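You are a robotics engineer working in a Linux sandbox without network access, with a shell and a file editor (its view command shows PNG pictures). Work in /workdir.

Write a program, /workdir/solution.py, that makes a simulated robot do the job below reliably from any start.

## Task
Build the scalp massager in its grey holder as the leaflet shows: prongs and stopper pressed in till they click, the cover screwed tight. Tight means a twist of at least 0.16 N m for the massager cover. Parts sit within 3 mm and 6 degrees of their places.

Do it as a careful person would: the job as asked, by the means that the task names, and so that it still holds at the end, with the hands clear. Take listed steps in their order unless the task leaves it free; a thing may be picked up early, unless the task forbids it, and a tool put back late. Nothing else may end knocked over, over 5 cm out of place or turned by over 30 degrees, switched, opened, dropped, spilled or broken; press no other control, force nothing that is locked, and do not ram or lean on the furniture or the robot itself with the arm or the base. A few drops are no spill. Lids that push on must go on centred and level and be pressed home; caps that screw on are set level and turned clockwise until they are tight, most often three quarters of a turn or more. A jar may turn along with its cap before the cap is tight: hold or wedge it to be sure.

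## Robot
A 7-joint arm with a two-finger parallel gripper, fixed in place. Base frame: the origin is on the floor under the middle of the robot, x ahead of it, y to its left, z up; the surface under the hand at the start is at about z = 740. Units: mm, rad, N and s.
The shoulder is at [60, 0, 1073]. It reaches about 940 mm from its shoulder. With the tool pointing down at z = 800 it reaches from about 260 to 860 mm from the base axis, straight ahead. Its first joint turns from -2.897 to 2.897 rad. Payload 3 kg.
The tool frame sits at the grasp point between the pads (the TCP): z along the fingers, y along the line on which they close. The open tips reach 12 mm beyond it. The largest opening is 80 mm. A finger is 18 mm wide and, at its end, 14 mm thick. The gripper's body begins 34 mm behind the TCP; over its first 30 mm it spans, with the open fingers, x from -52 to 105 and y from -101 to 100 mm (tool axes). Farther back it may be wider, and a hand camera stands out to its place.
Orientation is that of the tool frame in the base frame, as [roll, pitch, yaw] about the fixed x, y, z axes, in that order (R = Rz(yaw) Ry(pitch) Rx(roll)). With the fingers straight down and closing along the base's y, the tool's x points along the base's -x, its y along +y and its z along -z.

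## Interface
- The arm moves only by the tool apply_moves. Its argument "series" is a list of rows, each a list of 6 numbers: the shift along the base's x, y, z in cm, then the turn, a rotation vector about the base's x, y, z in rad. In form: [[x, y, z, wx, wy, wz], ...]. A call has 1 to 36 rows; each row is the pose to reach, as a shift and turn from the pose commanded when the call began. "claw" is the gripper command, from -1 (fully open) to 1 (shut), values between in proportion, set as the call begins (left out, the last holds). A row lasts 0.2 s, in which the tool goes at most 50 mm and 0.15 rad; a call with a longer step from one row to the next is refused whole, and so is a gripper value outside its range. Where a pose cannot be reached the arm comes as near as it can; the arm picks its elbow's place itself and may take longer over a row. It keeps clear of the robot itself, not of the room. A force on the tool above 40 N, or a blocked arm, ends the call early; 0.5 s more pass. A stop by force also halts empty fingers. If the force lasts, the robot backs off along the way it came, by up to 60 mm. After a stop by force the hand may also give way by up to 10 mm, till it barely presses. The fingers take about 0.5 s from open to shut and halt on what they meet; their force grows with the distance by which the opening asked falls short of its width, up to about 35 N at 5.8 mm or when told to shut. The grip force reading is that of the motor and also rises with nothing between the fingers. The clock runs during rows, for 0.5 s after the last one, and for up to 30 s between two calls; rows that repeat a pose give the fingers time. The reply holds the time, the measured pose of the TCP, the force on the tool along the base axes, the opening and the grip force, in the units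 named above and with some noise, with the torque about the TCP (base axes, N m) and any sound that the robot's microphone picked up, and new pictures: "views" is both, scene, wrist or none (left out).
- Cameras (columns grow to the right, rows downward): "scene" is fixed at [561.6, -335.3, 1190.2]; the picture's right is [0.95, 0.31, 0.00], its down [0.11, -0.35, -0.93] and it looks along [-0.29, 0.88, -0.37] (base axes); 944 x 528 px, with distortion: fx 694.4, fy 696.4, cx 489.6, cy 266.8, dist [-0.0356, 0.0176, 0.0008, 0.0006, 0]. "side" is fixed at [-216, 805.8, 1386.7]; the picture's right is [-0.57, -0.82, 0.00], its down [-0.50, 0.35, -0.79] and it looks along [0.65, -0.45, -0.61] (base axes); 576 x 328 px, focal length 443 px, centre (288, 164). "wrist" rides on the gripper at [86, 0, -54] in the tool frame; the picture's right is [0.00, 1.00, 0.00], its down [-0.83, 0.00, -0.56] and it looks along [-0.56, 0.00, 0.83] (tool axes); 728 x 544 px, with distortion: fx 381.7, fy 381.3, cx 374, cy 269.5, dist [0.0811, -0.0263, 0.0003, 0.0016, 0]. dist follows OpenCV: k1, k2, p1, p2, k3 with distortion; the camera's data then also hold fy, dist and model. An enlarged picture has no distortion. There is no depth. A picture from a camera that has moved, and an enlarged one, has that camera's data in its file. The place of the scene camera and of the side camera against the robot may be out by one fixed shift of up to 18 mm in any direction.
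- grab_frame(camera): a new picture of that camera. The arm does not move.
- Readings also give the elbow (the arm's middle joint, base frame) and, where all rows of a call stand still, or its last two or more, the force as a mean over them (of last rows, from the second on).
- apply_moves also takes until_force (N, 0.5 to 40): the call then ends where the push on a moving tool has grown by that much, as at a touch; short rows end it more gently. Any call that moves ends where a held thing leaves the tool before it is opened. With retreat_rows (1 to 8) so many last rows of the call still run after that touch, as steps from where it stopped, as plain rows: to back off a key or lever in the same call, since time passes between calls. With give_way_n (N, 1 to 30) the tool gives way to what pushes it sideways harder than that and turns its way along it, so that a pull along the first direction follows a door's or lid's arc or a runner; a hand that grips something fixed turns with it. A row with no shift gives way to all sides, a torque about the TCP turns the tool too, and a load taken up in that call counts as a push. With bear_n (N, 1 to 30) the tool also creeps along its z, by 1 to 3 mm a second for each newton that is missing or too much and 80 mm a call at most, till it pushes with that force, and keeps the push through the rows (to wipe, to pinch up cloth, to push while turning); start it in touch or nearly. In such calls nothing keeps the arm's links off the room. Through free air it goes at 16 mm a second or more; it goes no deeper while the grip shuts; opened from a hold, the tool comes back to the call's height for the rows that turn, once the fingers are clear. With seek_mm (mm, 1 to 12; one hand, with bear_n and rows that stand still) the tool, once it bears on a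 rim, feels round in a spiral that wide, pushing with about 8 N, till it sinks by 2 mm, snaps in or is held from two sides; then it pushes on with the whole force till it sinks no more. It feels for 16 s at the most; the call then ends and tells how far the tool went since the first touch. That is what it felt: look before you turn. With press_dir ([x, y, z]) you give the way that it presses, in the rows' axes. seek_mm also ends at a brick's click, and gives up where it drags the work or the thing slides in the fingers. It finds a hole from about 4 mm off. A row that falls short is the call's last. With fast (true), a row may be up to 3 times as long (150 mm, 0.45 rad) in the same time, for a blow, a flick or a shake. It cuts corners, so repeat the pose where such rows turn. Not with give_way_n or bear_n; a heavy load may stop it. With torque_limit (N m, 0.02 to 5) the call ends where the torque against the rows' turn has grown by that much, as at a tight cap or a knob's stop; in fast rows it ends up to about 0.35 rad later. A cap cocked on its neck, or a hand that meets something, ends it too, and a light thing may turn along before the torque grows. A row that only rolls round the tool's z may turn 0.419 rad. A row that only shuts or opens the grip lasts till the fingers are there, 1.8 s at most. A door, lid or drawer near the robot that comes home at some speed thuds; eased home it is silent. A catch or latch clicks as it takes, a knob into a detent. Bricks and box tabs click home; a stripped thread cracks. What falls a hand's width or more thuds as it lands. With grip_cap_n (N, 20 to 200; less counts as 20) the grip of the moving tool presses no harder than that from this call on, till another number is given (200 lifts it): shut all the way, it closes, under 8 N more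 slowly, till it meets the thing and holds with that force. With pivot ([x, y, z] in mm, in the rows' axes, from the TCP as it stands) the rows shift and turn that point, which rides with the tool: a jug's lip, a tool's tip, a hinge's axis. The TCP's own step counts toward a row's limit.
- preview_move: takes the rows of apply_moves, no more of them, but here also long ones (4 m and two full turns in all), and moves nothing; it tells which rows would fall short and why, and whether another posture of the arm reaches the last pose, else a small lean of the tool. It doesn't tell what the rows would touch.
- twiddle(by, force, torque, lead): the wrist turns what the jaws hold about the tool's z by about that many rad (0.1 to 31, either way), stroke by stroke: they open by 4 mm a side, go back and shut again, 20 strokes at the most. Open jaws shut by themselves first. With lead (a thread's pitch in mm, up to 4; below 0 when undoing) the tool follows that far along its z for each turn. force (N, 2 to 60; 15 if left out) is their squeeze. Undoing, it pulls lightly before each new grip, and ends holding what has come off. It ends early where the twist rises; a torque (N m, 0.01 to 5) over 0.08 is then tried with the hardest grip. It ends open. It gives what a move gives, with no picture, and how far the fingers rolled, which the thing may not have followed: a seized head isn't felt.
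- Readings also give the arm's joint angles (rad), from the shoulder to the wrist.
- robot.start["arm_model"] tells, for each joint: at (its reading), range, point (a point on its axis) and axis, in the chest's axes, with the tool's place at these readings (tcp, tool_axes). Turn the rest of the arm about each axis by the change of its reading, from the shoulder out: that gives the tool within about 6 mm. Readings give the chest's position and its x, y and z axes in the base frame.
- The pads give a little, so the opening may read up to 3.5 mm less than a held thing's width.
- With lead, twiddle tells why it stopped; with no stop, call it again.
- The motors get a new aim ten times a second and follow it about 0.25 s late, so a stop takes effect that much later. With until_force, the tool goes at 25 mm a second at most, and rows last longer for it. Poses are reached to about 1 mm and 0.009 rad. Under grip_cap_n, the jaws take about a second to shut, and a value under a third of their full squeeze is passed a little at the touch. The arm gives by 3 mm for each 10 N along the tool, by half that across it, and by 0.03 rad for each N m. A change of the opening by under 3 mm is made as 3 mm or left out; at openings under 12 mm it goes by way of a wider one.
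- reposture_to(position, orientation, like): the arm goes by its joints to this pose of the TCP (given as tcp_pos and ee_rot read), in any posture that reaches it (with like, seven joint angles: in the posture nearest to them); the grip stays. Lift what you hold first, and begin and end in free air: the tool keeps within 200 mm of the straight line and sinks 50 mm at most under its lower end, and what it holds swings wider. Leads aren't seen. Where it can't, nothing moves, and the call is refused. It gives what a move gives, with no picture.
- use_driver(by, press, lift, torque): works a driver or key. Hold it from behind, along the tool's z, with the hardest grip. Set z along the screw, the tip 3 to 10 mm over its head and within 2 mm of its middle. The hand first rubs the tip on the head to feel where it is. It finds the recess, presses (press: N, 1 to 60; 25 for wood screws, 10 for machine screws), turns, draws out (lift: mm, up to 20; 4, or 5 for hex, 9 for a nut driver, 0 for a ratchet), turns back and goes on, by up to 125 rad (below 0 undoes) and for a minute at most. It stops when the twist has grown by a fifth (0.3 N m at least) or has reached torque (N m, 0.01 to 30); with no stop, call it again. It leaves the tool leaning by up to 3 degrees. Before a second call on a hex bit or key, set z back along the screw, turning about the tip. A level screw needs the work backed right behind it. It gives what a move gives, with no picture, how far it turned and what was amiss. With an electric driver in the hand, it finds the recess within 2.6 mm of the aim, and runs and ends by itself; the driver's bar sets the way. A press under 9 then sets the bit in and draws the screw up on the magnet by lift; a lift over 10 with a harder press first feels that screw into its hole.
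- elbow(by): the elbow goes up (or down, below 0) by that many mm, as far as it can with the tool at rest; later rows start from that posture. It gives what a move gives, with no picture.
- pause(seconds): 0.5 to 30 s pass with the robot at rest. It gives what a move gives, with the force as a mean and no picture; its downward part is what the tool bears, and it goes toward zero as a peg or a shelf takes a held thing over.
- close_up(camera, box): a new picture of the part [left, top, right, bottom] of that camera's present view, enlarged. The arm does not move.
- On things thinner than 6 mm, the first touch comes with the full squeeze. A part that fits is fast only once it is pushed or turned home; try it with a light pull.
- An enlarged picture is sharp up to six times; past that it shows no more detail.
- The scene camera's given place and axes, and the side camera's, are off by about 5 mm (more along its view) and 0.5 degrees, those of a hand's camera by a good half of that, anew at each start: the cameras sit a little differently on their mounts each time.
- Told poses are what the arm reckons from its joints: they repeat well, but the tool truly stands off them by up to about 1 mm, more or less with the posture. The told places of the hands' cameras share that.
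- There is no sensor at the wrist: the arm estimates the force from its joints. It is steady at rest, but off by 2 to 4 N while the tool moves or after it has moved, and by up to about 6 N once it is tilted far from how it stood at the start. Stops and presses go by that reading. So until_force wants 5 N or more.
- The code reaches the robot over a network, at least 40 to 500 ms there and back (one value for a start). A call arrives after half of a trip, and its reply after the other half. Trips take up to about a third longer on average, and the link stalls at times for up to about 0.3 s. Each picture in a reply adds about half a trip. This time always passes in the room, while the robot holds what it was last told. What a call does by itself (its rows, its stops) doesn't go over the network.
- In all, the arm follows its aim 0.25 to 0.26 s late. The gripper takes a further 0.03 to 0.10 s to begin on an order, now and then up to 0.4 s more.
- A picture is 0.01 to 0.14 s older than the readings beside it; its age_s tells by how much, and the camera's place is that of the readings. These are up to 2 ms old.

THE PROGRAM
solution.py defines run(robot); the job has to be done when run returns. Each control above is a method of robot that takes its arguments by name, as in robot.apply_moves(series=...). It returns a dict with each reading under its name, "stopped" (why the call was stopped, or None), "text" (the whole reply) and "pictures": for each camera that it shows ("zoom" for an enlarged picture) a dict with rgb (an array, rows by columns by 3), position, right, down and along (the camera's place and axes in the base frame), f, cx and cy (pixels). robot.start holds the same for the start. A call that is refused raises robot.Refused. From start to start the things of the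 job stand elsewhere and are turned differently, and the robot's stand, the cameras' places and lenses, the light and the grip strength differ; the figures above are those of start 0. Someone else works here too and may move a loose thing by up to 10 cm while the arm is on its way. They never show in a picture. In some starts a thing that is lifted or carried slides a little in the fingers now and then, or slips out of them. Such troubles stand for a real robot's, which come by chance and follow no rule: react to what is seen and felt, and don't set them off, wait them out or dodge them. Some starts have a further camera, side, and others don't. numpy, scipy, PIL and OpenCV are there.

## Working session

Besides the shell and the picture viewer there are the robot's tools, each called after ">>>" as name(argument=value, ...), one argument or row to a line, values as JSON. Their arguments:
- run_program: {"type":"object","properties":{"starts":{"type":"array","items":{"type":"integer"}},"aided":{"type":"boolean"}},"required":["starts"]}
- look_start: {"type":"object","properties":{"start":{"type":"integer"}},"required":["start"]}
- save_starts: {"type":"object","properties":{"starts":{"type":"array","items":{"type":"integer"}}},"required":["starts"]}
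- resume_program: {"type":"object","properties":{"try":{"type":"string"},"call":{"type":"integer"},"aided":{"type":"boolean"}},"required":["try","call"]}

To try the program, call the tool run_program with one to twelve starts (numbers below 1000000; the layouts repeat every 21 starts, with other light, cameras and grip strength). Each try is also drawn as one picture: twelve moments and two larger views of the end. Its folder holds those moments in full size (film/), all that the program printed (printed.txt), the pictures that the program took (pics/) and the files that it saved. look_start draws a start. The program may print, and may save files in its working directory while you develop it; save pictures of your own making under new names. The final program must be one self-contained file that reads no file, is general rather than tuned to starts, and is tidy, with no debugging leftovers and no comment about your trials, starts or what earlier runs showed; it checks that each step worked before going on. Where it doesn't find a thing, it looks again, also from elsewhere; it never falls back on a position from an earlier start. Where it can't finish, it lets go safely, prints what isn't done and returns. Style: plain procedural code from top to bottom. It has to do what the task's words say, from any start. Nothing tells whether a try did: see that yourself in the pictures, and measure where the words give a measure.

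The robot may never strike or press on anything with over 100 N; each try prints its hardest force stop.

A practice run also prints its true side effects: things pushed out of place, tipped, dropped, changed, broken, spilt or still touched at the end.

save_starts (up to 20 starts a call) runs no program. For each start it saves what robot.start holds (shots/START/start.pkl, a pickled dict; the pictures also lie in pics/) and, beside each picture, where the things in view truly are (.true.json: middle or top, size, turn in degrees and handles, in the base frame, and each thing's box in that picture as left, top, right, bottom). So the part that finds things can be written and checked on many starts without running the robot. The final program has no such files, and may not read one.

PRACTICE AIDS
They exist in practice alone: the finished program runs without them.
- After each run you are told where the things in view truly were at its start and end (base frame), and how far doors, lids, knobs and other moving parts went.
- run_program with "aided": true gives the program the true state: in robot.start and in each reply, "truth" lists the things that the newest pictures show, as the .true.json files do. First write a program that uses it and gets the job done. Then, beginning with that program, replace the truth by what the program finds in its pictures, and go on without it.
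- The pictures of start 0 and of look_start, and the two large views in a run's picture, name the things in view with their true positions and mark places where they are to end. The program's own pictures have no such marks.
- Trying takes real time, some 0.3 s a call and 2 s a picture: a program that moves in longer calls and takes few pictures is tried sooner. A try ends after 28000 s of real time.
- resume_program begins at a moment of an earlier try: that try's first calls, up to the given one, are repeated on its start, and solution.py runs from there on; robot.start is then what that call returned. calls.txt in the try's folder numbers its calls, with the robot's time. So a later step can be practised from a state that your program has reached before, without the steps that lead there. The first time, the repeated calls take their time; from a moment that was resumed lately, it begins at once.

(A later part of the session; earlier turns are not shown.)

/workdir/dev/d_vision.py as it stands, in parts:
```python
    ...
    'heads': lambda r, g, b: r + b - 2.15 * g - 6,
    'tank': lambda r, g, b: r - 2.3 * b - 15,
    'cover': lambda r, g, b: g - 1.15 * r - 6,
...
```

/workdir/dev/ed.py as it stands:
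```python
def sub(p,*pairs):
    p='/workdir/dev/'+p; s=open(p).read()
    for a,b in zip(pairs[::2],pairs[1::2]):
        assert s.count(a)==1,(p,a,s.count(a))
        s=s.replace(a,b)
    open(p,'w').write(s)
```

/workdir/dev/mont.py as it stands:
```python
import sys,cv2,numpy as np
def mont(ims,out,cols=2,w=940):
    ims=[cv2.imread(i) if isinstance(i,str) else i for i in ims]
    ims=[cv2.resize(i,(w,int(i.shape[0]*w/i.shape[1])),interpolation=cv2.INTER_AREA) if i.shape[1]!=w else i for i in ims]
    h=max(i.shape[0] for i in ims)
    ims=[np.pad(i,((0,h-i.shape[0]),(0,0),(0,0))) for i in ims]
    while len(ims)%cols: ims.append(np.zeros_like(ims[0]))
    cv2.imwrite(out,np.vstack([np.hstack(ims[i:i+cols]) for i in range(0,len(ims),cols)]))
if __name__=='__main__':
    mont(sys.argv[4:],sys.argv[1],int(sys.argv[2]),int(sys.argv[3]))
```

```bash
cd /workdir/dev && cat h_survey.py i_grasps.py
```

```text
# ---------------------------------------------------------------- the survey

WANTED = {'cover': 1, 'tank': 1, 'plate': 1, 'stopper': 1, 'prong': 5}


def find_holder():
    """Sweep the camera to both sides of where the hand started, till the holder shows. Gives pictures of it."""
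    facing = bearing(arm['zero tool'][:3, 3] - arm['points'][0])
    for radius, side in itertools.product((680, 540), (0, -28, 28, -56, 56, -84, 84)):
        world.clear()
        world.update(things=[], middle=arm['points'][0] + radius * heading(facing + side))
        arm['mount'] = np.eye(4)
        try:
            pictures = [view_from_above(world['middle'], 430)]
            map_table(pictures)
            search('holder', pictures)
            for holder in known('holder'):
                world['middle'] = holder['place'][:3, 3].copy()
                pictures = turn_over_holder(1050, (-2.3, 0.8))
                calibrate([pictures])
                if agreement('holder', holder['place'], pictures) > CONVINCING['holder']:
                    return pictures
        except Trouble:
            continue
    raise Trouble('the holder is not to be seen')


def turn_over_holder(height, rolls):
    """Pictures of the holder between which only the last joint turns."""
    out = world['middle'] - arm['points'][0]
    spot = world['middle'] - heading(bearing(out)) * max(0, np.hypot(*out[:2]) - 720)
    found = postures([hand_down((*spot[:2], height), bearing(out) + 180)])
    if len(found) == 0:
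        raise Trouble('the holder is out of reach')
    pictures = []
    for roll in sorted(rolls, key=lambda roll: abs(roll - arm['joints'][6])):
        travel(np.r_[found[0][:6], roll])
        pictures.append(look())
    return pictures


def calibrate(groups):
    """Find how the wrist camera truly sits, from groups of pictures of the holder.

    The arm's own error is the same within a group, so the holder may shift a little between groups.
    """
    holder = known('holder')[0]
    spread = np.r_[3, 3, 7, [0.4] * 3, 20, 20, 0, 0, 0, 20, [0.6, 0.6, 0.4] * len(groups)]
    done = np.r_[arm['mount'][:3, 3], Rotation.from_matrix(arm['mount'][:3, :3]).as_rotvec(degrees=True),
                 np.zeros(len(spread) - 6)]
    start = holder['place'] = flat(*holder['place'][:2, 3], TABLE, bearing(holder['place'][:3, 0]))
    for reach in (16, 12, 8, 5, 3, 2, 1.2, 1.2):
        matches = []
        for k, group in enumerate(groups):
            shift = slice(12 + 3 * k, 15 + 3 * k)
            place = pose(done[shift]) @ holder['place']
            for picture in group:
                points, out, offsets, sizes = edges('holder', place, picture, known(but=holder), reach)
                rows = np.zeros((len(points), len(spread)))
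                rows[:, :6], rows[:, 6:12] = -leverage(points, out, camera(picture)), leverage(points, out, place)
                rows[:, shift] = out
                matches.append((rows, offsets, sizes))
        done = done + robust_step(matches, spread, done, reach, 40 * len(matches))
        arm['mount'], holder['place'] = nudge(done[:6]), start @ nudge(done[6:12])
    holder['place'] = pose(done[-3:] * (1, 1, 0)) @ holder['place']
    dbg('mount', done[:6].round(2).tolist(), done[12:].round(1).tolist()) # DEV


def find_notches(pictures):
    """Turn the holder's pose so that x runs through the notches, where the lip's dark inner edge is missing."""
    holder = known('holder')[0]
    section = [(r, y, SEAT + 1.5) for r in np.arange(39, 46, 0.5) for y in (-5, 0, 5)]
    roughness = []
    for quarter in range(4):
        points = apply(holder['place'] @ turn('z', 90 * quarter), section)
        shades = np.log([sample(picture['rgb'][..., 1], pixels(picture, points)) + 5 for picture in pictures])
        roughness.append(np.nansum(shades.std(1)))
    dbg('notch', np.round(roughness, 2)) # DEV
    if roughness[0] + roughness[2] > roughness[1] + roughness[3]:
        holder['place'] = holder['place'] @ turn('z', 90)


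def find_parts(pictures):
    """Search the pictures for whatever is still missing. Tells whether all is found."""
    if not known('block'):
        search('block', pictures)
        for block in known('block'):
            ends = [block['place'] @ turn('z', yaw) for yaw in (0, 180)]
            block['place'] = max(ends, key=lambda end: fit('stopper', end @ STOPPER_ON_BLOCK, pictures, [1] * 3 + [0] * 3)[1])
    for kind, count in WANTED.items():
        if len(known(kind)) < count:
            search(kind, pictures, count - len(known(kind)))
    return bool(known('block')) and all(len(known(kind)) == count for kind, count in WANTED.items())


def map_clutter():
    """Whatever covers the wood and is none of the known things counts as a tall obstacle."""
    covered = world['table'] * (1 - world['wood'])
    for thing in known():
        covered = erase(covered, thing, 2, 20)
    covered = cv2.morphologyEx(covered, cv2.MORPH_OPEN, round_kernel(9))
    height = TABLE + 85 if known('leaflet') else TALLEST
    world['clutter'] = (covered.repeat(2, 0).repeat(2, 1)[:-1, :-1] * height).astype(np.float32)


def overhead_spots():
    """Places to look down from: first four that cover the work area, then more in between."""
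    rings = [(215, 45), (190, 0), (330, 22), (330, 67), (90, 45)]
    return [apply(known('holder')[0]['place'], radius * heading(first + 90 * k)) for radius, first in rings for k in range(4)]


def find_missing(pictures, spots):
    """Search these pictures, and then new ones from over the spots, till all parts are known."""
    spots = list(spots)
    while not find_parts(pictures):
        if not spots:
            missing = [kind for kind, count in WANTED.items() if len(known(kind)) < count]
            raise Trouble(f"not to be seen: {', '.join(missing or ['block'])}")
        try:
            pictures = pictures + [view_from_above(spots.pop(0), 420)]
        except Trouble:
            rise(1070)


def drop_vanished(picture):
    """Forget the loose things whose places this picture shows to be empty. Tells whether there were any."""
    before = len(known())
    for thing in loose():
        offsets = edges(thing['kind'], thing['place'], picture, known(but=thing), 2.5)[2]
        whole = len(outline(LOOKS.get(thing['kind'], [thing['kind']])[0], thing['place'], picture)[0])
        if len(offsets) > max(10, 0.6 * whole) and np.isfinite(offsets).mean() < 0.25:
            dbg('   vanished', thing['kind'], thing['place'][:3, 3].round(), len(offsets), whole, np.isfinite(offsets).mean().round(2))  # DEV
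            forget(thing)
    return len(known()) < before


def review():
    """Look over the work area, and find again whatever has been moved."""
    build_roofs()
    picture = view_from_above(world['middle'], 400)
    drop_vanished(picture)
    find_missing([picture], overhead_spots())


def survey():
    rise(1070)
    high = find_holder()
    spots = overhead_spots()
    pictures = [view_from_above(spot, 420) for spot in spots[:4]] + high
    map_table(pictures)
    search('leaflet', pictures)
    world['area'] = cv2.dilate(world['table'], round_kernel(15))
    for leaflet in known('leaflet'):
        foot = flat(*leaflet['place'][:3, 3], bearing(leaflet['place'][:3, 0]))
        world['area'] *= apply(inv(foot), cell_points(2))[..., 1] < 0
    find_missing(pictures, spots[4:])
    map_clutter()
    build_roofs()
    low = turn_over_holder(885, (-2.9, -0.8, 1.3))
    calibrate([high, low])
    find_notches(low)


# ---------------------------------------------------------------- ways to take and to bring the parts

HOVER = 45.0
COLLAR = 2.5   # where the fingers take a prong by its collar, along its axis

# Round parts: the lowest height of the fingers on them, and their width there.
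KNOBS = {'tank': (51.0, 21.2), 'cover': (52.5, 43.2), 'stopper': (3.5, 20.9)}

# How far above its seat a part is carried in, and how far above it the camera has a look first.
LEAD_IN = {'plate': (14, 46), 'prong': (20, 58), 'tank': (26, 42), 'cover': (72, 72), 'stopper': (16, 24)}


def reaching(point, yaw, tilt=0, roll=0, depth=0.0):
    """A tool pose in which the fingers pass a point by depth."""
    lowest = 12 * np.cos(np.radians(tilt)) + 9 * abs(np.sin(np.radians(tilt)))
    return hand_down(point, yaw, 0, roll) @ pose((0, 0, depth - lowest)) @ turn('y', tilt)


def viewpoint(tool, height):
    """A pose above this one and drawn back, so that the camera looks down on what lies under it."""
    tilt = np.degrees(np.arcsin(tool[2, 0]))
    back = np.clip(55 + 1.9 * tilt, -30, 65) * heading(bearing(tool[:3, 0]) + 180)
    return pose(back + UP * height) @ tool


def grasp(tool, held, opening, width, cost, family, final=True):
    """An option for taking a part, which then has the pose held.

    The grasps of a family hold it alike. Only a final one may serve to build it in.
    """
    return {'route': [raised(tool, HOVER), tool], 'hold': inv(tool) @ held, 'opening': round(opening),
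            'width': width, 'cost': cost, 'family': family, 'final': final}


def knob_grasps(kind, place):
    ledge, width = KNOBS[kind]
    point = apply(place, (0, 0, ledge))
    found = [grasp(reaching(point, yaw, tilt), place, width + slack, width, abs(tilt) / 8 + 20 / slack, tilt)
             for yaw in range(0, 360, 15) for tilt in (0, 15, -15, 30, -30, 42, -42, 54, -54) for slack in (22, 10)]
    for option in found:
        option['route'].insert(0, viewpoint(option['route'][-1], HOVER))
    return found


def plate_grasps(place):
    """The plate is taken by one of its ears."""
    found = []
    for ear, camera_out, tilt, opening in itertools.product((0, 180), (0, 180), (0, 15, -15, 30, -30), (28, 21)):
        tool = reaching(apply(place @ turn('z', ear), (-52.5, 0, 7.5)), bearing(place[:3, 0]) + ear + camera_out, tilt)
        cost = abs(tilt) / 8 + camera_out / 120 + 2 * (opening < 28)
        found.append(grasp(tool, place, opening, 12, cost, (camera_out, tilt)))
    return found


def prong_grasps(place):
    """Grasps across a lying prong: square to it, or askew so that the closing fingers turn it into line.

    It can be set upright if it is taken by its collar, with the fingers leaning toward its tip.
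    """
    spots = [(COLLAR, 0, 25), (COLLAR, 0, 20), (15.5, 0, 23), (15.5, 0, 17), (-11, 0, 22), (-11, 0, 17), (-18, 0, 16)]
    spots += [(z, side * skew, opening) for z, skew, opening in ((15.5, 12, 27), (COLLAR, 15, 29), (-11, 15, 25), (-4, 30, 36), (-7, 45, 46))
              for side in (1, -1)]
    found = []
    for z, skew, opening in spots:
        point = apply(place, (0, 0, z))
        held = flat(*point, skew) @ pose(-point) @ place
        if skew and margins_kept(apply(raised(held, 2.5), skin('prong')[None, ::5]))[0] == 0:
            continue
        for side, slant, roll in itertools.product((1, -1), (-54, -42, -28, -14, 0, 12, 24, 32, 38, 44, 54), (0, 6, -6)):
            for depth in (7, 5.5, 4.3, 3.2):
                upright = z == COLLAR and slant >= 24 and skew == 0 and depth > 4
                tool = reaching(point, bearing(-side * held[:3, 2]), side * slant, roll, depth)
                cost = (abs(slant - 38) / 6 if upright else abs(slant) / 12) + abs(roll) / 4 + abs(skew) / 9
                cost += 0.7 * (7 - depth) + 2 * (opening < 21) + (z != COLLAR)
                if 1 < lowest_corner(tool, opening) - TABLE < (3 if skew else 12):
                    found.append(grasp(tool, held, opening, 11.2, cost, (side, slant), upright))
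    return found


def lengthwise_grasps(place):
    """Grasps from the head to the tip of a prong that lies close along something."""
    tipward, tip, found = bearing(-place[:3, 2]), apply(place, (0, 0, -30)), []
    for side, tilt, slope, offset, opening in itertools.product((1, -1), (0,), (0, 5, 10), (0, 4, -4), (62, 57)):
        middle = np.array([*apply(place, (0, 0, -8))[:2], tip[2] + 22 * np.tan(np.radians(slope))])
        tool = reaching(middle + offset * heading(tipward + 90), tipward + 90 * side, tilt, -side * slope, 1.8)
        cost = 6 + abs(tilt) / 5 + slope / 4 + abs(offset) / 3 + 2 * (opening < 60)
        if lowest_corner(tool, opening) > TABLE + 0.5:
            found.append(grasp(tool, place, opening, 49, cost, tilt, False))
    return found


def lowest_corner(tool, opening):
    return apply(tool, [(x, side * (opening / 2 + 13), 12) for x in (-9, 9) for side in (-1, 1)])[:, 2].min()


def grasps(kind, place):
    if kind == 'prong':
        return prong_grasps(place) + lengthwise_grasps(place)
    return plate_grasps(place) if kind == 'plate' else knob_grasps(kind, place)


def plan_delivery(kind, hold, seat):
    """The best way to bring a part that is held like this to its seat, by way of a look at the seat."""
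    above, peek = LEAD_IN[kind]
    options = []
    for yaw in (0, 180) if kind == 'plate' else range(0, 360, 15):
        tool = seat @ turn('z', yaw) @ inv(hold)
        route = [viewpoint(tool, peek), raised(tool, peek), raised(tool, above), tool]
        options.append({'route': route, 'opening': round(RELEASE[kind]), 'cost': 0, 'yaw': yaw})
    return choose(options)


RELEASE = {'plate': 24, 'prong': 22, 'tank': 34, 'cover': 58, 'stopper': 34}   # the opening that lets a part go


def plan_grasp(part, seat=None):
    """The best grasp of a part with which it can go straight to its seat or, given none, to a free place."""
    kind = part['kind']
    build_roofs(but=[part])
    options = [option for option in grasps(kind, part['place']) if option['final'] or seat is None]
    while True:
        best = choose(options)
        if best is None:
            return None
        hold = best['hold']
        if seat is None:
            build_roofs()
            onward = plan_parking(kind, hold, best['width'], part['place'][:3, 3])
        else:
            build_roofs(but=[part] + known('tank') * (kind == 'cover'))
            onward = plan_delivery(kind, hold, seat)
        if onward:
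            return best
        options = [option for option in options if option['family'] != best['family']]
        build_roofs(but=[part])


def free_spots(near, count=8):
    """Places on the table that have room round them and are easy to reach."""
    free = (world['roofs'][::2, ::2, 0] < TABLE) * world['table'] * world['area']
    room = 2 * cv2.distanceTransform(free, cv2.DIST_L2, 5)
    grid = cell_points(2)
    radius = np.linalg.norm((grid - arm['points'][0])[..., :2], axis=2)
    worth = np.minimum(room, 75) - 0.08 * np.linalg.norm(grid - near, axis=2) - 0.3 * np.abs(radius - np.clip(radius, 480, 660))
    worth[room < 45] = -np.inf
    spots = []
    while len(spots) < count and worth.max() > -np.inf:
        spots.append(grid[np.unravel_index(worth.argmax(), worth.shape)])
        worth[np.linalg.norm(grid - spots[-1], axis=2) < 45] = -np.inf
    return spots


def plan_parking(kind, hold, width, near):
    """Where to put a held part down so that it is easy to take again."""
    options = []
    for (rank, spot), yaw in itertools.product(enumerate(free_spots(near)), range(0, 360, 30)):
        place = flat(*spot, yaw) @ (pose((0, 0, 8)) if kind == 'stopper' else RESTING[kind][0])
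        tool = place @ inv(hold)
        again = reaching(apply(place, (0, 0, 14)), yaw + 180, 38, depth=7) if kind == 'prong' else tool
        room = hand_room(again[None], 24)[0]
        if room >= 3:
            options.append({'route': [raised(tool, HOVER), tool], 'opening': round(width + 12),
                            'cost': rank / 2 + 5 - room, 'place': place, 'again': again})
    while True:
        best = choose(options)
        if best is None or choose([grasp(best['again'], best['place'], 24, 0, 0, None)]):
            return best
        options = [option for option in options if option['place'] is not best['place']]
```

```bash
cd /workdir/dev && cat j_handling.py k_job.py z_log.py
```

```text
# ---------------------------------------------------------------- taking and putting down

# A part that stops higher than this above its seat has caught on something.
CAUGHT = {'plate': 2.5, 'prong': 3.0, 'tank': 4.0, 'cover': 3.0, 'stopper': 4.0}


def grip_is(width):
    return -3.5 < arm['opening'] - width < 3.0


def line_up(part, plan):
    """Bring the open hand over a part, and correct the planned grasp by a close look."""
    kind = part['kind']
    set_opening(plan['opening'])
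    build_roofs()
    travel(plan['joints'])
    picture = look()
    place, quality = fit_resting(kind, part['place'], [picture], known(but=part), 6)
    dbg('  hover', kind, show(part['place']), '->', show(place), round(quality, 2))  # DEV
    if quality < CONVINCING[kind]:
        forget(part)
        raise Trouble(f'the {kind} is no longer where it was')
    shift, part['place'] = place @ inv(part['place']), place
    route = [shift @ tool for tool in plan['route']]
    build_roofs(but=[part])
    if drop_vanished(picture) or hand_room(waypoints(route, 6), plan['opening']).min() == 0:
        raise Trouble(f'the way to the {kind} is not as planned')
    return route


def take(part, plan):
    """Grasp a part, see how it sits in the hand, and lift it."""
    kind = part['kind']
    *_, over, tool = line_up(part, plan)
    settle(over, within=2)
    settle(raised(tool, 26), 8)
    left = feel_down(tool, 8)
    if left > 2.5:
        raise Trouble(f'the fingers met something beside the {kind}')
    set_opening(0)
    dbg('  grip', arm['opening'], 'left', round(left, 1), 'off', np.round(apply(inv(tool), arm['tool'][:3, 3]), 1))  # DEV
    forget(part)
    if not grip_is(plan['width']):
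        set_opening(plan['opening'])
        raise Trouble(f'the {kind} is not between the fingers')
    place = tool @ plan['hold']
    if kind in KNOBS:
        place = arm['tool'] @ pose((0, -apply(inv(arm['tool']), place[:3, 3])[1], 0)) @ inv(arm['tool']) @ place
    else:
        place, quality = fit(kind, place, [look()], (1.5, 1.5, 0.1, 0, 0, 3), known(), 3)
        dbg('  held', show(tool @ plan['hold']), '->', show(place), round(quality, 2))  # DEV
    arm['load'] = {'kind': kind, 'hold': inv(arm['tool']) @ place, 'width': arm['opening']}
    glide(raised(arm['tool'], HOVER), 8)
    check_grip()


def holding():
    return arm['load'] is not None and arm['opening'] > arm['load']['width'] - 6


def check_grip():
    if not holding():
        raise Trouble(f"the {arm['load']['kind']} has slipped out of the fingers")


def check_hold(picture):
    """See whether the part in the hand has slid, and allow for that."""
    check_grip()
    load = arm['load']
    place = arm['tool'] @ load['hold']
    if load['kind'] in KNOBS:
        return
    if load['kind'] == 'prong':
        frame, spread = flat(*place[:3, 3], bearing(arm['tool'][:3, 0])), (0, 1, 2, 2, 0, 0)
    else:
        frame, spread = arm['tool'] @ pose((0, 0, 6)), (1.5, 0.3, 1.5, 0.5, 4, 0.5)
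    place, quality = fit(load['kind'], place, [picture], spread, (), 5, frame)
    dbg('  in hand', show(arm['tool'] @ load['hold']), '->', show(place), round(quality, 2))  # DEV
    load['hold'] = inv(arm['tool']) @ place


def held():
    return {'kind': arm['load']['kind'], 'place': arm['tool'] @ arm['load']['hold'], 'set': False}


def let_go(opening):
    """Open the hand and lift it off. Gives the part that it held."""
    part = held()
    set_opening(opening)
    arm['load'] = None
    world['things'].append(part)
    glide(raised(arm['tool'], HOVER), 10)
    return part


def park():
    """Put the part in the hand down on a free place."""
    load = arm['load']
    build_roofs()
    plan = plan_parking(load['kind'], load['hold'], load['width'], arm['tool'][:3, 3])
    if plan is None:
        raise Trouble(f"there is no free place for the {load['kind']}")
    travel(plan['joints'], load)
    check_grip()
    tool = plan['route'][-1]
    left = feel_down(tool, 6, 2)
    dbg('  parked', show(plan['place']), 'left', round(left, 1))  # DEV
    if left > 6:
        raise Trouble('the place that seemed free is not')
    part = let_go(plan['opening'])
    part['place'] = flat(*(part['place'] - plan['place'])[:2, 3], 0) @ plan['place']


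def recover():
    """After a step that went wrong, get the hand clear and empty."""
    stay(2)
    rise(min(arm['tool'][2, 3] + HOVER, 930))
    if holding():
        park()
    arm['load'] = None


def move_aside(part):
    """Move a part to a free place, if it can be taken at all."""
    plan = plan_grasp(part)
    if plan is None:
        return False
    dbg('move aside', part['kind'], show(part['place']), plan['family'], plan['grade'], plan['opening'])  # DEV
    take(part, plan)
    park()
    return True


def fetch(kind, seat):
    """Take a loose part of this kind in such a way that it can go to its seat."""
    for _ in range(4):
        review()
        plans = [(part, plan_grasp(part, seat)) for part in loose(kind)]
        plans = [(part, plan) for part, plan in plans if plan]
        if plans:
            part, plan = min(plans, key=lambda pair: price(pair[1]))
            dbg('fetch', kind, show(part['place']), plan['family'], plan['grade'], plan['opening'])  # DEV
            return take(part, plan)
        if not any(map(move_aside, loose(kind))):
            break
    raise Trouble(f'the {kind} cannot be taken where it lies')


def carry_to(seat):
    """Carry the load to where the camera sees its seat. Gives the picture and the load's turn on the seat."""
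    load = arm['load']
    build_roofs(but=known('tank') * (load['kind'] == 'cover'))
    plan = plan_delivery(load['kind'], load['hold'], seat)
    if plan is None:
        raise Trouble(f"the {load['kind']} cannot be brought to its place as it is held")
    build_roofs()
    travel(plan['joints'], load)
    picture = look()
    check_hold(picture)
    return picture, turn('z', plan['yaw'])


def ring_of(radius, count=6):
    return [radius * heading(360 * k / count) for k in range(count)]


def lower_into(seat, asides, beyond=4.0):
    """Lower the load into its seat; where it catches, try again a little to the side."""
    kind = arm['load']['kind']
    above, peek = LEAD_IN[kind]
    tool = seat @ inv(arm['load']['hold'])
    settle(raised(tool, peek), within=2)
    for aside in [np.zeros(3)] + asides:
        aim = pose(aside) @ tool
        settle(raised(aim, above), 10)
        left = feel_down(aim, 6, beyond)
        dbg('  lowered', kind, np.round(aside, 1), 'left', round(left, 1))  # DEV
        check_grip()
        if left < CAUGHT[kind]:
            return
        glide(raised(arm['tool'], above - left), 8)
    raise Trouble(f'the {kind} does not go into its place')




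# ---------------------------------------------------------------- the steps of the leaflet

TANK_SEAT = 5.0       # heights above the plate's underside: the tank's foot,
COVER_START = 11.5    # the cover's rim where the thread begins,
COVER_SEAT = 5.0      # and where it is tight
TWIST = 0.25          # N m; tight is 0.16 or more


def built(kind):
    """The part of this kind that was built in last."""
    return [thing for thing in known(kind) if thing['set']][-1]


def refit(thing, picture, look_for=None, spread=(1.5, 1.5, 0.3, 0, 0, 1)):
    """Correct the place of a thing by a close picture. Tells whether the picture shows it."""
    others = known(but=thing) + ([held()] if holding() else [])
    if look_for == 'heads':
        others = [other for other in others if other['kind'] != 'prong']
    place, quality = fit(look_for or thing['kind'], thing['place'], [picture], spread, others, 4)
    dbg('  refit', look_for or thing['kind'], show(thing['place']), '->', show(place), round(quality, 2))  # DEV
    if quality > 0.35:
        thing['place'] = place
    return quality > 0.35


def confirm(part, seat, picture, look_for=None):
    """Count a part as built in if a picture shows it in its seat."""
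    part['set'] = False
    if not refit(part, picture, look_for, (2, 2, 2, 2, 2, 2)):
        forget(part)
        raise Trouble(f"the {part['kind']} is not where it was put")
    if np.linalg.norm((part['place'] - seat)[:3, 3]) > 3 or lean(part['place']) > 3:
        raise Trouble(f"the {part['kind']} does not sit in its place")
    part['place'], part['set'] = flat(*part['place'][:3, 3], bearing(part['place'][:3, 0])), True


def hover_over(point, opening):
    """Bring the upright hand to where it can go straight down to a point, and take a picture."""
    options = [{'route': [raised(tool, HOVER), tool], 'opening': opening, 'cost': 0}
               for tool in (hand_down(point, yaw) for yaw in range(0, 360, 15))]
    build_roofs()
    plan = choose(options)
    if plan is None:
        raise Trouble('the hand cannot get over the holder')
    set_opening(opening)
    travel(plan['joints'])
    return look()


def clear_holder():
    """Prongs that lie in the holder or close to it would be out of reach once the plate is in."""
    while True:
        review()
        near = [prong for prong in loose('prong') if np.linalg.norm((prong['place'][:3, 3] - world['middle'])[:2]) < 85]
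        if not any(map(move_aside, near)):
            return


def place_plate():
    seat = raised(built('holder')['place'], SEAT)
    fetch('plate', seat)
    _, spin = carry_to(seat)
    lower_into(seat @ spin, ring_of(1.8))
    plate = let_go(RELEASE['plate'])
    confirm(plate, seat, hover_over(apply(seat, (0, 0, 35)), 30))


def place_prong(hole):
    plate = built('plate')
    entered = pose((*hole, FLOOR + PRONG_LENGTH - 9))
    fetch('prong', plate['place'] @ entered)
    picture, spin = carry_to(plate['place'] @ entered)
    refit(plate, picture)
    along = heading(bearing(arm['tool'][:3, 0]))
    lower_into(plate['place'] @ entered @ spin, [step * along for step in (3, -3, 6, -6)], 0)
    prong = let_go(RELEASE['prong'])
    prong['place'], prong['clicks'] = plate['place'] @ pose((*hole, FLOOR)), arm['clicks']
    picture = hover_over(apply(prong['place'], (0, 0, 33)), 0)
    refit(plate, picture)
    confirm(prong, plate['place'] @ pose((*hole, FLOOR)), picture, 'head')


def press_home(kind):
    """Press on the part with the shut fingers, harder each time, till it clicks."""
    part = built(kind)
    top = apply(part['place'], (0, 0, SHAPES[kind][0]['profile'][-1, 0] + 12.3))
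    if np.linalg.norm(arm['tool'][:3, 3] - top) > HOVER + 8 or arm['opening'] > 2:
        hover_over(top + 4 * UP, 0)
    tool = pose(top, arm['tool'][:3, :3])
    for force in (16, 24, 32):
        if arm['clicks'] == part['clicks']:
            settle(raised(tool, 8), 12)
            left = feel_down(tool, force, 25)
            dbg('  pressed', force, 'left', round(left, 1))  # DEV
    glide(raised(tool, HOVER), 12)
    if arm['clicks'] == part['clicks']:
        raise Trouble(f'the {kind} does not click')


def place_tank():
    plate = built('plate')
    fetch('tank', raised(plate['place'], TANK_SEAT))
    picture, spin = carry_to(raised(plate['place'], TANK_SEAT))
    refit(plate, picture, 'heads')
    seat = raised(plate['place'], TANK_SEAT)
    lower_into(seat @ spin, ring_of(1.6))
    tank = let_go(RELEASE['tank'])
    confirm(tank, seat, hover_over(apply(seat, (0, 0, 90)), 34))


def place_cover():
    plate, tank = built('plate'), built('tank')
    seat = raised(plate['place'], COVER_START)
    fetch('cover', seat)
    picture, spin = carry_to(seat)
    refit(tank, picture)
    seat[:2, 3] = (tank['place'][:2, 3] + plate['place'][:2, 3]) / 2
    lower_into(seat @ spin, ring_of(1.5))
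    cover = let_go(RELEASE['cover'])
    confirm(cover, seat, hover_over(apply(seat, (0, 0, 82)), RELEASE['cover']))


def screw_cover():
    cover, plate = built('cover'), built('plate')
    if np.linalg.norm(arm['tool'][:3, 3] - apply(cover['place'], (0, 0, 82 + HOVER))) > 8:
        refit(cover, hover_over(apply(cover['place'], (0, 0, 82)), RELEASE['cover']), spread=(1.5, 1.5, 4, 0, 0, 0))
    tool = pose(apply(cover['place'], (0, 0, 64.5)), arm['tool'][:3, :3])
    settle(raised(tool, 25))
    if feel_down(tool, 8) > 2.5:
        raise Trouble('the fingers do not get round the knob of the cover')
    for _ in range(5):
        reason = note(arm['robot'].twiddle(by=6.3, force=30, torque=TWIST, lead=3))['stopped']
        dbg('  twiddle', reason, arm['tool'][:3, 3], arm['joints'][6])  # DEV
        if reason:
            break
    set_opening(RELEASE['cover'])
    glide(raised(arm['tool'], 60), 12)
    seat = raised(plate['place'], COVER_SEAT)
    refit(cover, look(), spread=(1.5, 1.5, 6, 0, 0, 0))
    if 'torque' not in (reason or '') or abs(cover['place'][2, 3] - seat[2, 3]) > 2.5:
        raise Trouble('the cover is not screwed home')


def place_stopper():
    tank = built('tank')
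    fetch('stopper', raised(tank['place'], 73))
    picture, spin = carry_to(raised(tank['place'], 73))
    refit(tank, picture, 'tank mouth')
    seat, clicks = raised(tank['place'], 73), arm['clicks']
    lower_into(seat @ spin, ring_of(1.2))
    stopper = let_go(RELEASE['stopper'])
    stopper['clicks'] = clicks
    confirm(stopper, seat, hover_over(apply(seat, (0, 0, 30)), 0))


def attempt(step, *arguments):
    """Do a step; where it goes wrong, empty the hand and try again."""
    for tries_left in reversed(range(6)):
        try:
            if tries_left < 5:
                recover()
            return step(*arguments)
        except (Trouble, arm['robot'].Refused) as trouble:
            dbg('TROUBLE', step.__name__, trouble)  # DEV
            print(f'{trouble}; trying again' if tries_left else trouble)
    raise Trouble(f"{step.__name__.replace('_', ' ')} failed")


def run(robot):
    arm.update(robot=robot, clicks=0, mount=np.eye(4), gain=1.0, load=None, refused=[])
    world['things'] = []
    learn_arm(robot.start)
    note(robot.start)
    steps = [(survey,), (clear_holder,), (place_plate,)]
    for hole in HOLES:
        steps += [(place_prong, hole), (press_home, 'prong')]
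    steps += [(place_tank,), (place_cover,), (screw_cover,), (place_stopper,), (press_home, 'stopper')]
    try:
        for step in steps:
            attempt(*step)
        print('The massager is built.')
    except Trouble as trouble:
        print('Not done:', trouble)
    rise(1000)


# ---- development only
import sys, pickle, time, traceback
DEBUG = False
LOG = []
CALLS = [0]
def show(p): return f'{np.round(p[:3,3],1).tolist()} lean {lean(p):.1f} yaw {bearing(p[:3,0]):.1f}'
def dbg(*a):
    with open('trace.txt', 'a') as f: print(f'[{CALLS[0]-1} p{len(LOG)-1}]', *a, file=f)
_note = note
def note(reply):
    CALLS[0] += 1
    r = _note(reply)
    if 'heard' in r['text']: dbg('   SOUND', [l for l in r['text'].splitlines() if 'heard' in l])
    if reply.get('stopped') and 'asked' not in reply['stopped']: dbg('   STOP', reply['stopped'][:70], np.round(reply['ft_force']), 'op', reply['opening'])
    arm['truth'] = reply.get('truth') or arm.get('truth')
    return r
_look = look
def look():
    p = _look()
    LOG.append(dict(tool=arm['tool'], opening=arm['opening'], joints=arm['joints'], mount=arm['mount'].copy(), by=[f.name for f in traceback.extract_stack()[-4:-1]],
                    things=[dict(t) for t in world['things']], load=arm.get('load') and dict(arm['load']), truth=arm.get('truth'), call=CALLS[0]-1))
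    return p
def save_log():
    pickle.dump(dict(log=LOG, world={k: v for k, v in world.items() if k != 'roofs'}, arm={k: v for k, v in arm.items() if k != 'robot'}), open('state.pkl', 'wb'))
_run = run
def run(robot):
    t = time.process_time()
    try: _run(robot)
    except Exception: dbg(traceback.format_exc()); print(traceback.format_exc()[-300:])
    finally: save_log()
    print('cpu', round(time.process_time() - t), len(LOG), 'pics', CALLS[0], 'calls', arm['clicks'], 'clicks')
```

```bash
cd /workdir && ls runs | tail -30; ls runs/025_start8 runs/025_start8/pics | head -50; cat dev/lib.py dev/t5.py dev/t6.py dev/mk.sh dev/ed.py; cat runs/025_start8/trace.txt | cut -c1-200 | tail -40
```

```text
014_start15
014_start16
014_start17
014_start18
014_start19
015_start12
015_start18
016_start1
016_start7
017_start15
017_start19
017_start2
017_start7
018_start15
018_start2
018_start7
019_start7
020_start7
021_start2
021_start7
021_start8
022_start8
023_start8
024_start0
025_start10
025_start11
025_start2
025_start3
025_start4
025_start8
runs/025_start8:
calls.txt
film
film.png
pics
printed.txt
solution.py
state.pkl
trace.txt

runs/025_start8/pics:
000_scene.json
000_scene.png
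000_side.json
000_side.png
000_wrist.json
000_wrist.png
004_wrist.json
004_wrist.png
007_wrist.json
007_wrist.png
011_wrist.json
011_wrist.png
013_wrist.json
013_wrist.png
016_wrist.json
016_wrist.png
019_wrist.json
019_wrist.png
022_wrist.json
022_wrist.png
025_wrist.json
025_wrist.png
029_wrist.json
029_wrist.png
034_wrist.json
034_wrist.png
037_wrist.json
037_wrist.png
039_wrist.json
039_wrist.png
043_wrist.json
043_wrist.png
053_wrist.json
053_wrist.png
058_wrist.json
058_wrist.png
072_wrist.json
072_wrist.png
074_wrist.json
import glob,pickle,sys,time,warnings
sys.path.insert(0,'/workdir/dev')
from mont import mont
for f in sorted(glob.glob('/workdir/dev/[a-w]_*.py')): exec(compile(open(f).read(),f,'exec'))
arm['mount']=np.eye(4); DEBUG=False; arm['refused']=[]; dbg=print
def show(p): return f'{np.round(p[:3,3],1).tolist()} lean {lean(p):.1f} yaw {bearing(p[:3,0]):.1f}'
def views(n): return [v for v in pickle.load(open(sorted(glob.glob(f'/workdir/runs/*_start{n}/survey.pkl'))[-1],'rb'))['views'] if v]
def dev_pic(pic,tool,opening):
    arm['tool'],arm['opening']=tool,opening
    pic=dict(pic); pic.setdefault('fy',pic['f']); pic.setdefault('dist',[0.]*5)
    return develop(pic)
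def logpics(r):
    return [dev_pic(l['pic'],pose(l['p'],l['R']),l['opening']) for l in pickle.load(open(glob.glob(f'/workdir/runs/{r:03d}_*')[0]+'/log.pkl','rb'))]
def overlay(picture,items,scale=1,others=(),crop=None,size=None):
    im=np.clip(picture['rgb'][...,::-1],0,255).astype(np.uint8); o=np.zeros(2)
    if crop is not None:
        k,p=items[0]; u=pixels(picture,apply(p,skin(k)[::7])); lo,hi=u.min(0),u.max(0); c=(lo+hi)/2; h=(hi-lo).max()/2*crop
        scale=(size or 480)/(2*h); o=c-h
    s=(size or 480,)*2 if crop is not None else (int(im.shape[1]*scale),int(im.shape[0]*scale))
    im=cv2.warpAffine(im,np.array([[scale,0,-o[0]*scale],[0,scale,-o[1]*scale]]),s,flags=cv2.INTER_CUBIC)
    for k,p in items:
        P,out,off,sz=edges(k,p,picture,[t for t in others if t['place'] is not p],1.5)
        for u,d,z in zip((pixels(picture,P)-o)*scale,off,sz):
            cv2.circle(im,(int(u[0]*16),int(u[1]*16)),16,(0,0,255) if np.isnan(d) else (0,200,0) if abs(d)<.5+z else (255,0,0),-1,cv2.LINE_AA,4)
    return im
import json,os
from PIL import Image
def rundir(r,s=None): return sorted(glob.glob(f'/workdir/runs/{r:03d}_start{"*" if s is None else s}'))[0]
def replay(r,s=None):
    """pictures (developed) and log of a run; loads world and arm as they were at its end"""
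    d=rundir(r,s); st=pickle.load(open(d+'/state.pkl','rb')); arm.update(st['arm']); world.clear(); world.update(st['world'])
    files=sorted(glob.glob(d+'/pics/*_wrist.png'),key=lambda f:int(os.path.basename(f).split('_')[0]))
    files=files[len(files)-len(st['log']):]; P=[]
    for f,l in zip(files,st['log']):
        j=json.load(open(f[:-4]+'.json')); j['rgb']=np.array(Image.open(f).convert('RGB')); p=dev_pic(j,l['tool'],l['opening']); p['file']=f; p['log']=l; P.append(p)
    return P
exec(open('/workdir/dev/lib.py').read())
np.set_printoptions(linewidth=200,suppress=True,precision=2)
def load_world(n):
    st=pickle.load(open(f'/workdir/shots/{n}/start.pkl','rb')); learn_arm(st); arm['clicks']=0; note(st)
    w,m=pickle.load(open(f'/tmp/c{n}.pkl','rb')); world.clear(); world.update(w); arm['mount']=m
    for p in known('prong'): p['place']=lie_down(p['place'])
def short(b): 
    if b is None: return 'NONE'
    t=b['route'][-1]; return f"[{str(b.get('family','')).replace(' ','')} g{b['grade']} c{b['cost']:.0f} o{b['opening']}]"
if __name__=='__main__':
  for n in map(int,sys.argv[1:]):
    load_world(n); t0=time.time(); h=known('holder')[0]['place']; out=[]
    arm['joints']=postures([hand_down((*world['middle'][:2]*0.9,1000),bearing(world['middle'])+180)])[0]; arm['tool']=forward(arm['joints'][None])[2][0]
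    def do(kind,seat,final):
        for _ in range(3):
            if not loose(kind): return
            t=time.time(); plans=[(p,plan_grasp(p,seat)) for p in loose(kind)]; plans=[x for x in plans if x[1]]
            if plans:
                p,b=min(plans,key=lambda x:price(x[1])); out.append(f"{kind[:2]}{short(b)}" if price(b)>4 else kind[:2]); p['place']=final; p['set']=True; return
            plans=[(p,plan_grasp(p)) for p in loose(kind)]; plans=[x for x in plans if x[1]]
            if not plans: out.append(f'STUCK {[p["place"][:3,3].round().tolist() for p in loose(kind)]}'); [p.update(set=True,place=final) for p in loose(kind)]; return
            p,b=min(plans,key=lambda x:price(x[1])); forget(p); tool0=arm['tool']; arm['tool']=b['route'][0]
            build_roofs(); k=plan_parking(kind,b['hold'],b['width'],p['place'][:3,3]); arm['tool']=tool0
            out.append(f"mv{short(b)}{'' if k else 'NOPARK'}")
            if k is None: return
            p['place']=k['place']; world['things'].append(p)
    for p in loose('prong'):
        if np.linalg.norm(p['place'][:2,3]-h[:2,3])<36: 
            b=plan_grasp(p); out.append('bore'+short(b)); p['place']=lie_down(flat(*free_spots(h[:3,3])[0])@RESTING['prong'][0])
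    pl=raised(h,SEAT); do('plate',pl,pl)
    for hole in HOLES: f=pl@pose((*hole,FLOOR)); do('prong',raised(f,PRONG_LENGTH-12),f)
    do('tank',raised(pl,5),raised(pl,5)); do('cover',raised(pl,11.5),raised(pl,5)); do('stopper',raised(pl,78),raised(pl,78))
    print(n,round(time.time()-t0),' '.join(out),flush=True)
__name__='x'
exec(open('/workdir/dev/t2.py').read())
import io,contextlib
for n in map(int,sys.argv[1:]):
    P,T=load(n); P=P[1:]
    arm['mount']=np.eye(4); world.clear(); world['things']=[]; world['middle']=camera(P[0])[:3,3]
    o=io.StringIO()
    with contextlib.redirect_stdout(o):
        search('holder',P[:1]); world['middle']=known()[0]['place'][:3,3].copy(); calibrate([[p] for p in P]); map_table(P); search('leaflet',P); world['area']=cv2.dilate(world['table'],round_kernel(15))
        for leaflet in known('leaflet'): world['area'] *= apply(inv(flat(*leaflet['place'][:3, 3], bearing(leaflet['place'][:3, 0]))), cell_points(2))[..., 1] < 0
        ok=find_parts(P); map_clutter()
    h=known()[0]
    if abs(np.cos(np.radians(bearing(h['place'][:3,0])-bearing(known('block')[0]['place'][:3,0]))))<.7: h['place']=h['place']@turn('z',90)
    pickle.dump((dict(world),arm['mount']),open(f'/tmp/c{n}.pkl','wb'))
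    print(n,ok," ".join(x["kind"][:2]+str(int(100*agreement(x["kind"],x["place"],P,known(but=x)))) for x in known()),[l.strip() for l in o.getvalue().splitlines() if 'try' in l and 'leaf' not in l])
#!/bin/bash
cd /workdir; cat dev/[a-w]_*.py dev/z_log.py "$@" > solution.py; python3 -m py_compile solution.py
def sub(p,*pairs):
    p='/workdir/dev/'+p; s=open(p).read()
    for a,b in zip(pairs[::2],pairs[1::2]):
        assert s.count(a)==1,(p,a,s.count(a))
        s=s.replace(a,b)
    open(p,'w').write(s)
[99 p22]   hover prong [297.8, 323.2, 747.0] lean 83.1 yaw -120.7 -> [298.1, 324.2, 747.0] lean 83.1 yaw -121.1 0.94
[106 p22]   grip 13.0 left -0.5 off [ 0.1 -0.3  0.7]
[107 p23]   held [298.1, 324.2, 747.0] lean 83.1 yaw -121.1 -> [298.3, 324.6, 747.0] lean 83.1 yaw -121.1 0.87
[111 p24]   in hand [374.9, 506.0, 870.0] lean 0.3 yaw 45.4 -> [375.3, 505.7, 869.6] lean 0.2 yaw 45.4 0.88
[111 p24]   refit plate [379.5, 510.9, 784.2] lean 0.0 yaw 0.3 -> [381.6, 512.0, 784.4] lean 0.0 yaw -0.1 0.72
[115 p24]   lowered prong [0. 0. 0.] left 0.7
[123 p25]   refit plate [381.6, 512.0, 784.4] lean 0.0 yaw -0.1 -> [381.8, 510.8, 784.0] lean 0.0 yaw 0.6 0.95
[123 p25]   refit head [397.9, 528.3, 789.0] lean 0.0 yaw -0.1 -> [398.3, 527.5, 788.9] lean 0.3 yaw -0.1 1.0
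[126 p25]   pressed 16 left 0.9
[129 p25]    SOUND ['heard: snap']
[129 p25]   pressed 24 left -0.3
[132 p26] move aside prong [454.1, 602.2, 747.0] lean 83.1 yaw -155.7 (1, 0) 4 25
[137 p27]   hover prong [454.1, 602.2, 747.0] lean 83.1 yaw -155.7 -> [454.3, 602.9, 747.0] lean 83.1 yaw -154.9 0.93
[142 p27]   grip 13.0 left -0.2 off [ 0.3 -0.3  0.2]
[143 p28]   held [454.3, 602.9, 747.0] lean 83.1 yaw -154.9 -> [454.1, 603.3, 747.0] lean 83.1 yaw -155.3 0.88
[150 p28]   parked [245.4, 439.6, 746.9] lean 83.0 yaw 180.0 left 0.7
[154 p29] fetch prong [245.5, 439.4, 746.9] lean 83.0 yaw 180.0 (1, 38) 5 25
[158 p30]   hover prong [245.5, 439.4, 746.9] lean 83.0 yaw 180.0 -> [246.0, 439.6, 747.0] lean 83.1 yaw -179.5 0.93
[163 p30]   grip 13.0 left 0.5 off [-0.1  0.6 -0.7]
[164 p31]   held [246.0, 439.6, 747.0] lean 83.1 yaw -179.5 -> [246.4, 439.5, 747.0] lean 83.1 yaw -179.3 0.83
[167 p31]    STOP the held thing left the tool; the commanded pose is now the measured o [ 0. -1.  1.] op 0.0
[167 p31] TROUBLE place_prong the arm was stopped on its way: the held thing left the tool
[171 p32] fetch prong [288.7, 419.9, 747.0] lean 83.1 yaw 168.2 (1, 38) 5 25
[174 p33]   hover prong [288.7, 419.9, 747.0] lean 83.1 yaw 168.2 -> [289.1, 420.4, 747.0] lean 83.1 yaw 168.1 0.94
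[181 p33]   grip 13.0 left 0.3 off [ 0.  -0.4 -0.5]
[182 p34]   held [289.1, 420.4, 747.0] lean 83.1 yaw 168.1 -> [289.4, 421.5, 747.0] lean 83.1 yaw 167.3 0.92
[187 p35]   in hand [386.7, 506.3, 869.7] lean 0.3 yaw 135.7 -> [386.6, 506.3, 870.4] lean 0.2 yaw 135.7 0.88
[187 p35]   refit plate [381.8, 510.8, 784.0] lean 0.0 yaw 0.6 -> [380.5, 512.0, 784.4] lean 0.0 yaw 0.9 0.63
[191 p35]   lowered prong [0. 0. 0.] left 0.1
[196 p36]   refit plate [380.5, 512.0, 784.4] lean 0.0 yaw 0.9 -> [381.2, 511.2, 784.2] lean 0.0 yaw 0.2 0.93
[196 p36]   refit head [364.0, 528.0, 789.0] lean 0.0 yaw 0.9 -> [363.8, 527.0, 788.1] lean 0.7 yaw 0.9 1.0
[200 p36]   pressed 16 left 1.5
[204 p36]    SOUND ['heard: snap']
[204 p36]   pressed 24 left 0.4
[207 p37] TROUBLE place_prong the prong cannot be taken where it lies
[210 p38] TROUBLE place_prong the prong cannot be taken where it lies
[213 p39] TROUBLE place_prong the prong cannot be taken where it lies
[216 p40] TROUBLE place_prong the prong cannot be taken where it lies
[219 p41] TROUBLE place_prong the prong cannot be taken where it lies
[222 p42] TROUBLE place_prong the prong cannot be taken where it lies
```

```bash
cd /workdir/dev && python3 - <<'E'
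exec(open('/workdir/dev/ed.py').read())
sub('d_vision.py',"'tank': lambda r, g, b: r - 2.3 * b - 15,","'tank': lambda r, g, b: np.minimum(1.5 * r - 1.2 * g - b - 3, 3 * (g - b)),")
E
cat t2.py | head -20; (time python3 t6.py 0 1 2 3 4 5 6 7 8 9) > /tmp/a.txt 2>&1 & (time python3 t6.py 10 11 12 13 14 15 16 17 18 19) > /tmp/b.txt 2>&1; wait; cat /tmp/a.txt /tmp/b.txt | cut -c1-330
```

```text
exec(open('/workdir/dev/lib.py').read())
DEBUG='-v' in sys.argv
NAMES={'prong plate':('plate',7.5),'oil tank':('tank',36),'roller prong':('prong',-8.15),'massager cover':('cover',34),'filler stopper':('stopper',3)}
def load(n):
    V=views(n); P=[dev_pic(v['pic'],v['tool'],v['opening']) for v in V]; T={}
    for v in V:
        for t in (v['truth'] if isinstance(v['truth'],list) else v['truth']['things']): T[(t['name'],tuple(t['centre']))]=t
    return P,list(T.values())
if __name__=='__main__':
  ims=[]
  for n in [int(a) for a in sys.argv[1:] if a!='-v'] or range(20):
    P,T=load(n); t0=time.time(); world.clear(); world['things']=[]; world['middle']=camera(P[0])[:3,3]
    search('holder',P[:1]); first=bool(known())
    if not first: world['middle']=camera(P[1])[:3,3]; search('holder',P[1:2])
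    world['middle']=known()[0]['place'][:3,3]; P=P[1:]; map_table(P)
    h=known()[0]; h['place'],q=fit_resting('holder',h['place'],P,[],4)
    for k,c in (('leaflet',1),('block',1),('cover',1),('tank',1),('plate',1),('stopper',1),('prong',5)):
        search(k,P,c)
        if k=='leaflet': world['area']=cv2.dilate(world['table'],round_kernel(15))
        if k=='block' and known('block'):
Traceback (most recent call last):
  File "/workdir/dev/t6.py", line 9, in <module>
    search('holder',P[:1]); world['middle']=known()[0]['place'][:3,3].copy(); calibrate([[p] for p in P]); map_table(P); search('leaflet',P); world['area']=cv2.dilate(world['table'],round_kernel(15))
    ~~~~~~^^^^^^^^^^^^^^^^
  File "/workdir/dev/e_search.py", line 104, in search
    share *= world['area'][::size // 2, ::size // 2]
             ~~~~~^^^^^^^^
KeyError: 'area'

real	0m1.532s
user	0m0.614s
sys	0m0.146s
Traceback (most recent call last):
  File "/workdir/dev/t6.py", line 9, in <module>
    search('holder',P[:1]); world['middle']=known()[0]['place'][:3,3].copy(); calibrate([[p] for p in P]); map_table(P); search('leaflet',P); world['area']=cv2.dilate(world['table'],round_kernel(15))
    ~~~~~~^^^^^^^^^^^^^^^^
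  File "/workdir/dev/e_search.py", line 104, in search
    share *= world['area'][::size // 2, ::size // 2]
             ~~~~~^^^^^^^^
KeyError: 'area'

real	0m1.548s
user	0m0.528s
sys	0m0.117s
```

```bash
cd /workdir/dev && sed -i "s/        search('holder',P\[:1\]); world/        map_table(P[:1]); search('holder',P[:1]); world/" t6.py; (time python3 t6.py 0 1 2 3 4 5 6 7 8 9) > /tmp/a.txt 2>&1 & (time python3 t6.py 10 11 12 13 14 15 16 17 18 19) > /tmp/b.txt 2>&1; wait; cat /tmp/a.txt /tmp/b.txt | cut -c1-330
```

```text
0 True ho99 le84 bl89 co81 ta92 pl90 st85 pr95 pr97 pr100 pr98 pr98 []
1 True ho99 le87 bl100 co72 ta94 pl88 st72 pr99 pr98 pr99 pr100 pr97 []
2 True ho99 le91 bl100 co73 ta94 pl88 st63 pr98 pr84 pr99 pr90 pr94 []
3 True ho99 le87 bl100 co81 ta95 pl92 st76 pr97 pr92 pr98 pr97 pr97 []
4 True ho99 le90 bl97 co78 ta90 pl91 st74 pr99 pr91 pr90 pr96 pr95 []
5 True ho97 le81 bl100 co72 ta94 pl92 st73 pr99 pr98 pr98 pr100 pr96 []
6 True ho99 le79 bl100 co70 ta97 pl92 st68 pr99 pr97 pr94 pr99 pr99 []
7 True ho100 le87 bl97 co79 ta96 pl83 st73 pr97 pr97 pr86 pr96 pr98 []
8 True ho100 le90 bl98 co76 ta94 pl88 st90 pr99 pr100 pr100 pr99 pr99 []
9 True ho100 le86 bl100 co80 ta93 pl88 st82 pr98 pr99 pr100 pr99 pr99 []

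real	2m20.261s
user	2m11.195s
sys	0m1.072s
10 True ho100 le83 bl100 co74 ta92 pl94 st72 pr91 pr100 pr98 pr99 pr86 []
11 True ho99 le73 bl100 co83 ta96 pl83 st78 pr98 pr99 pr97 pr95 pr99 []
12 True ho99 bl95 co78 ta96 pl87 st78 pr96 pr100 pr99 pr99 pr100 ['try plate [176. 967. 740.] 0.64 0.16']
13 True ho100 le81 bl100 co83 ta96 pl88 st60 pr100 pr88 pr99 pr99 pr99 []
14 True ho99 le83 bl99 co81 ta92 pl86 st67 pr98 pr88 pr97 pr97 pr94 []
15 False ho99 le83 bl100 co85 ta96 pl94 st89 pr100 pr100 pr98 pr98 ['try prong [459.1 188.3 747. ] 0.36 0.32']
16 True ho99 le93 bl100 co86 ta95 pl84 st74 pr85 pr85 pr96 pr98 pr88 []
17 True ho100 le88 bl100 co75 ta93 pl92 st81 pr97 pr98 pr97 pr98 pr99 []
18 False ho91 le84 bl96 co88 ta91 pl92 st75 pr67 pr92 pr99 pr90 []
19 True ho99 le86 bl100 co78 ta97 pl90 st64 pr83 pr98 pr99 pr99 pr96 []

real	2m25.174s
user	2m16.368s
sys	0m1.149s
```

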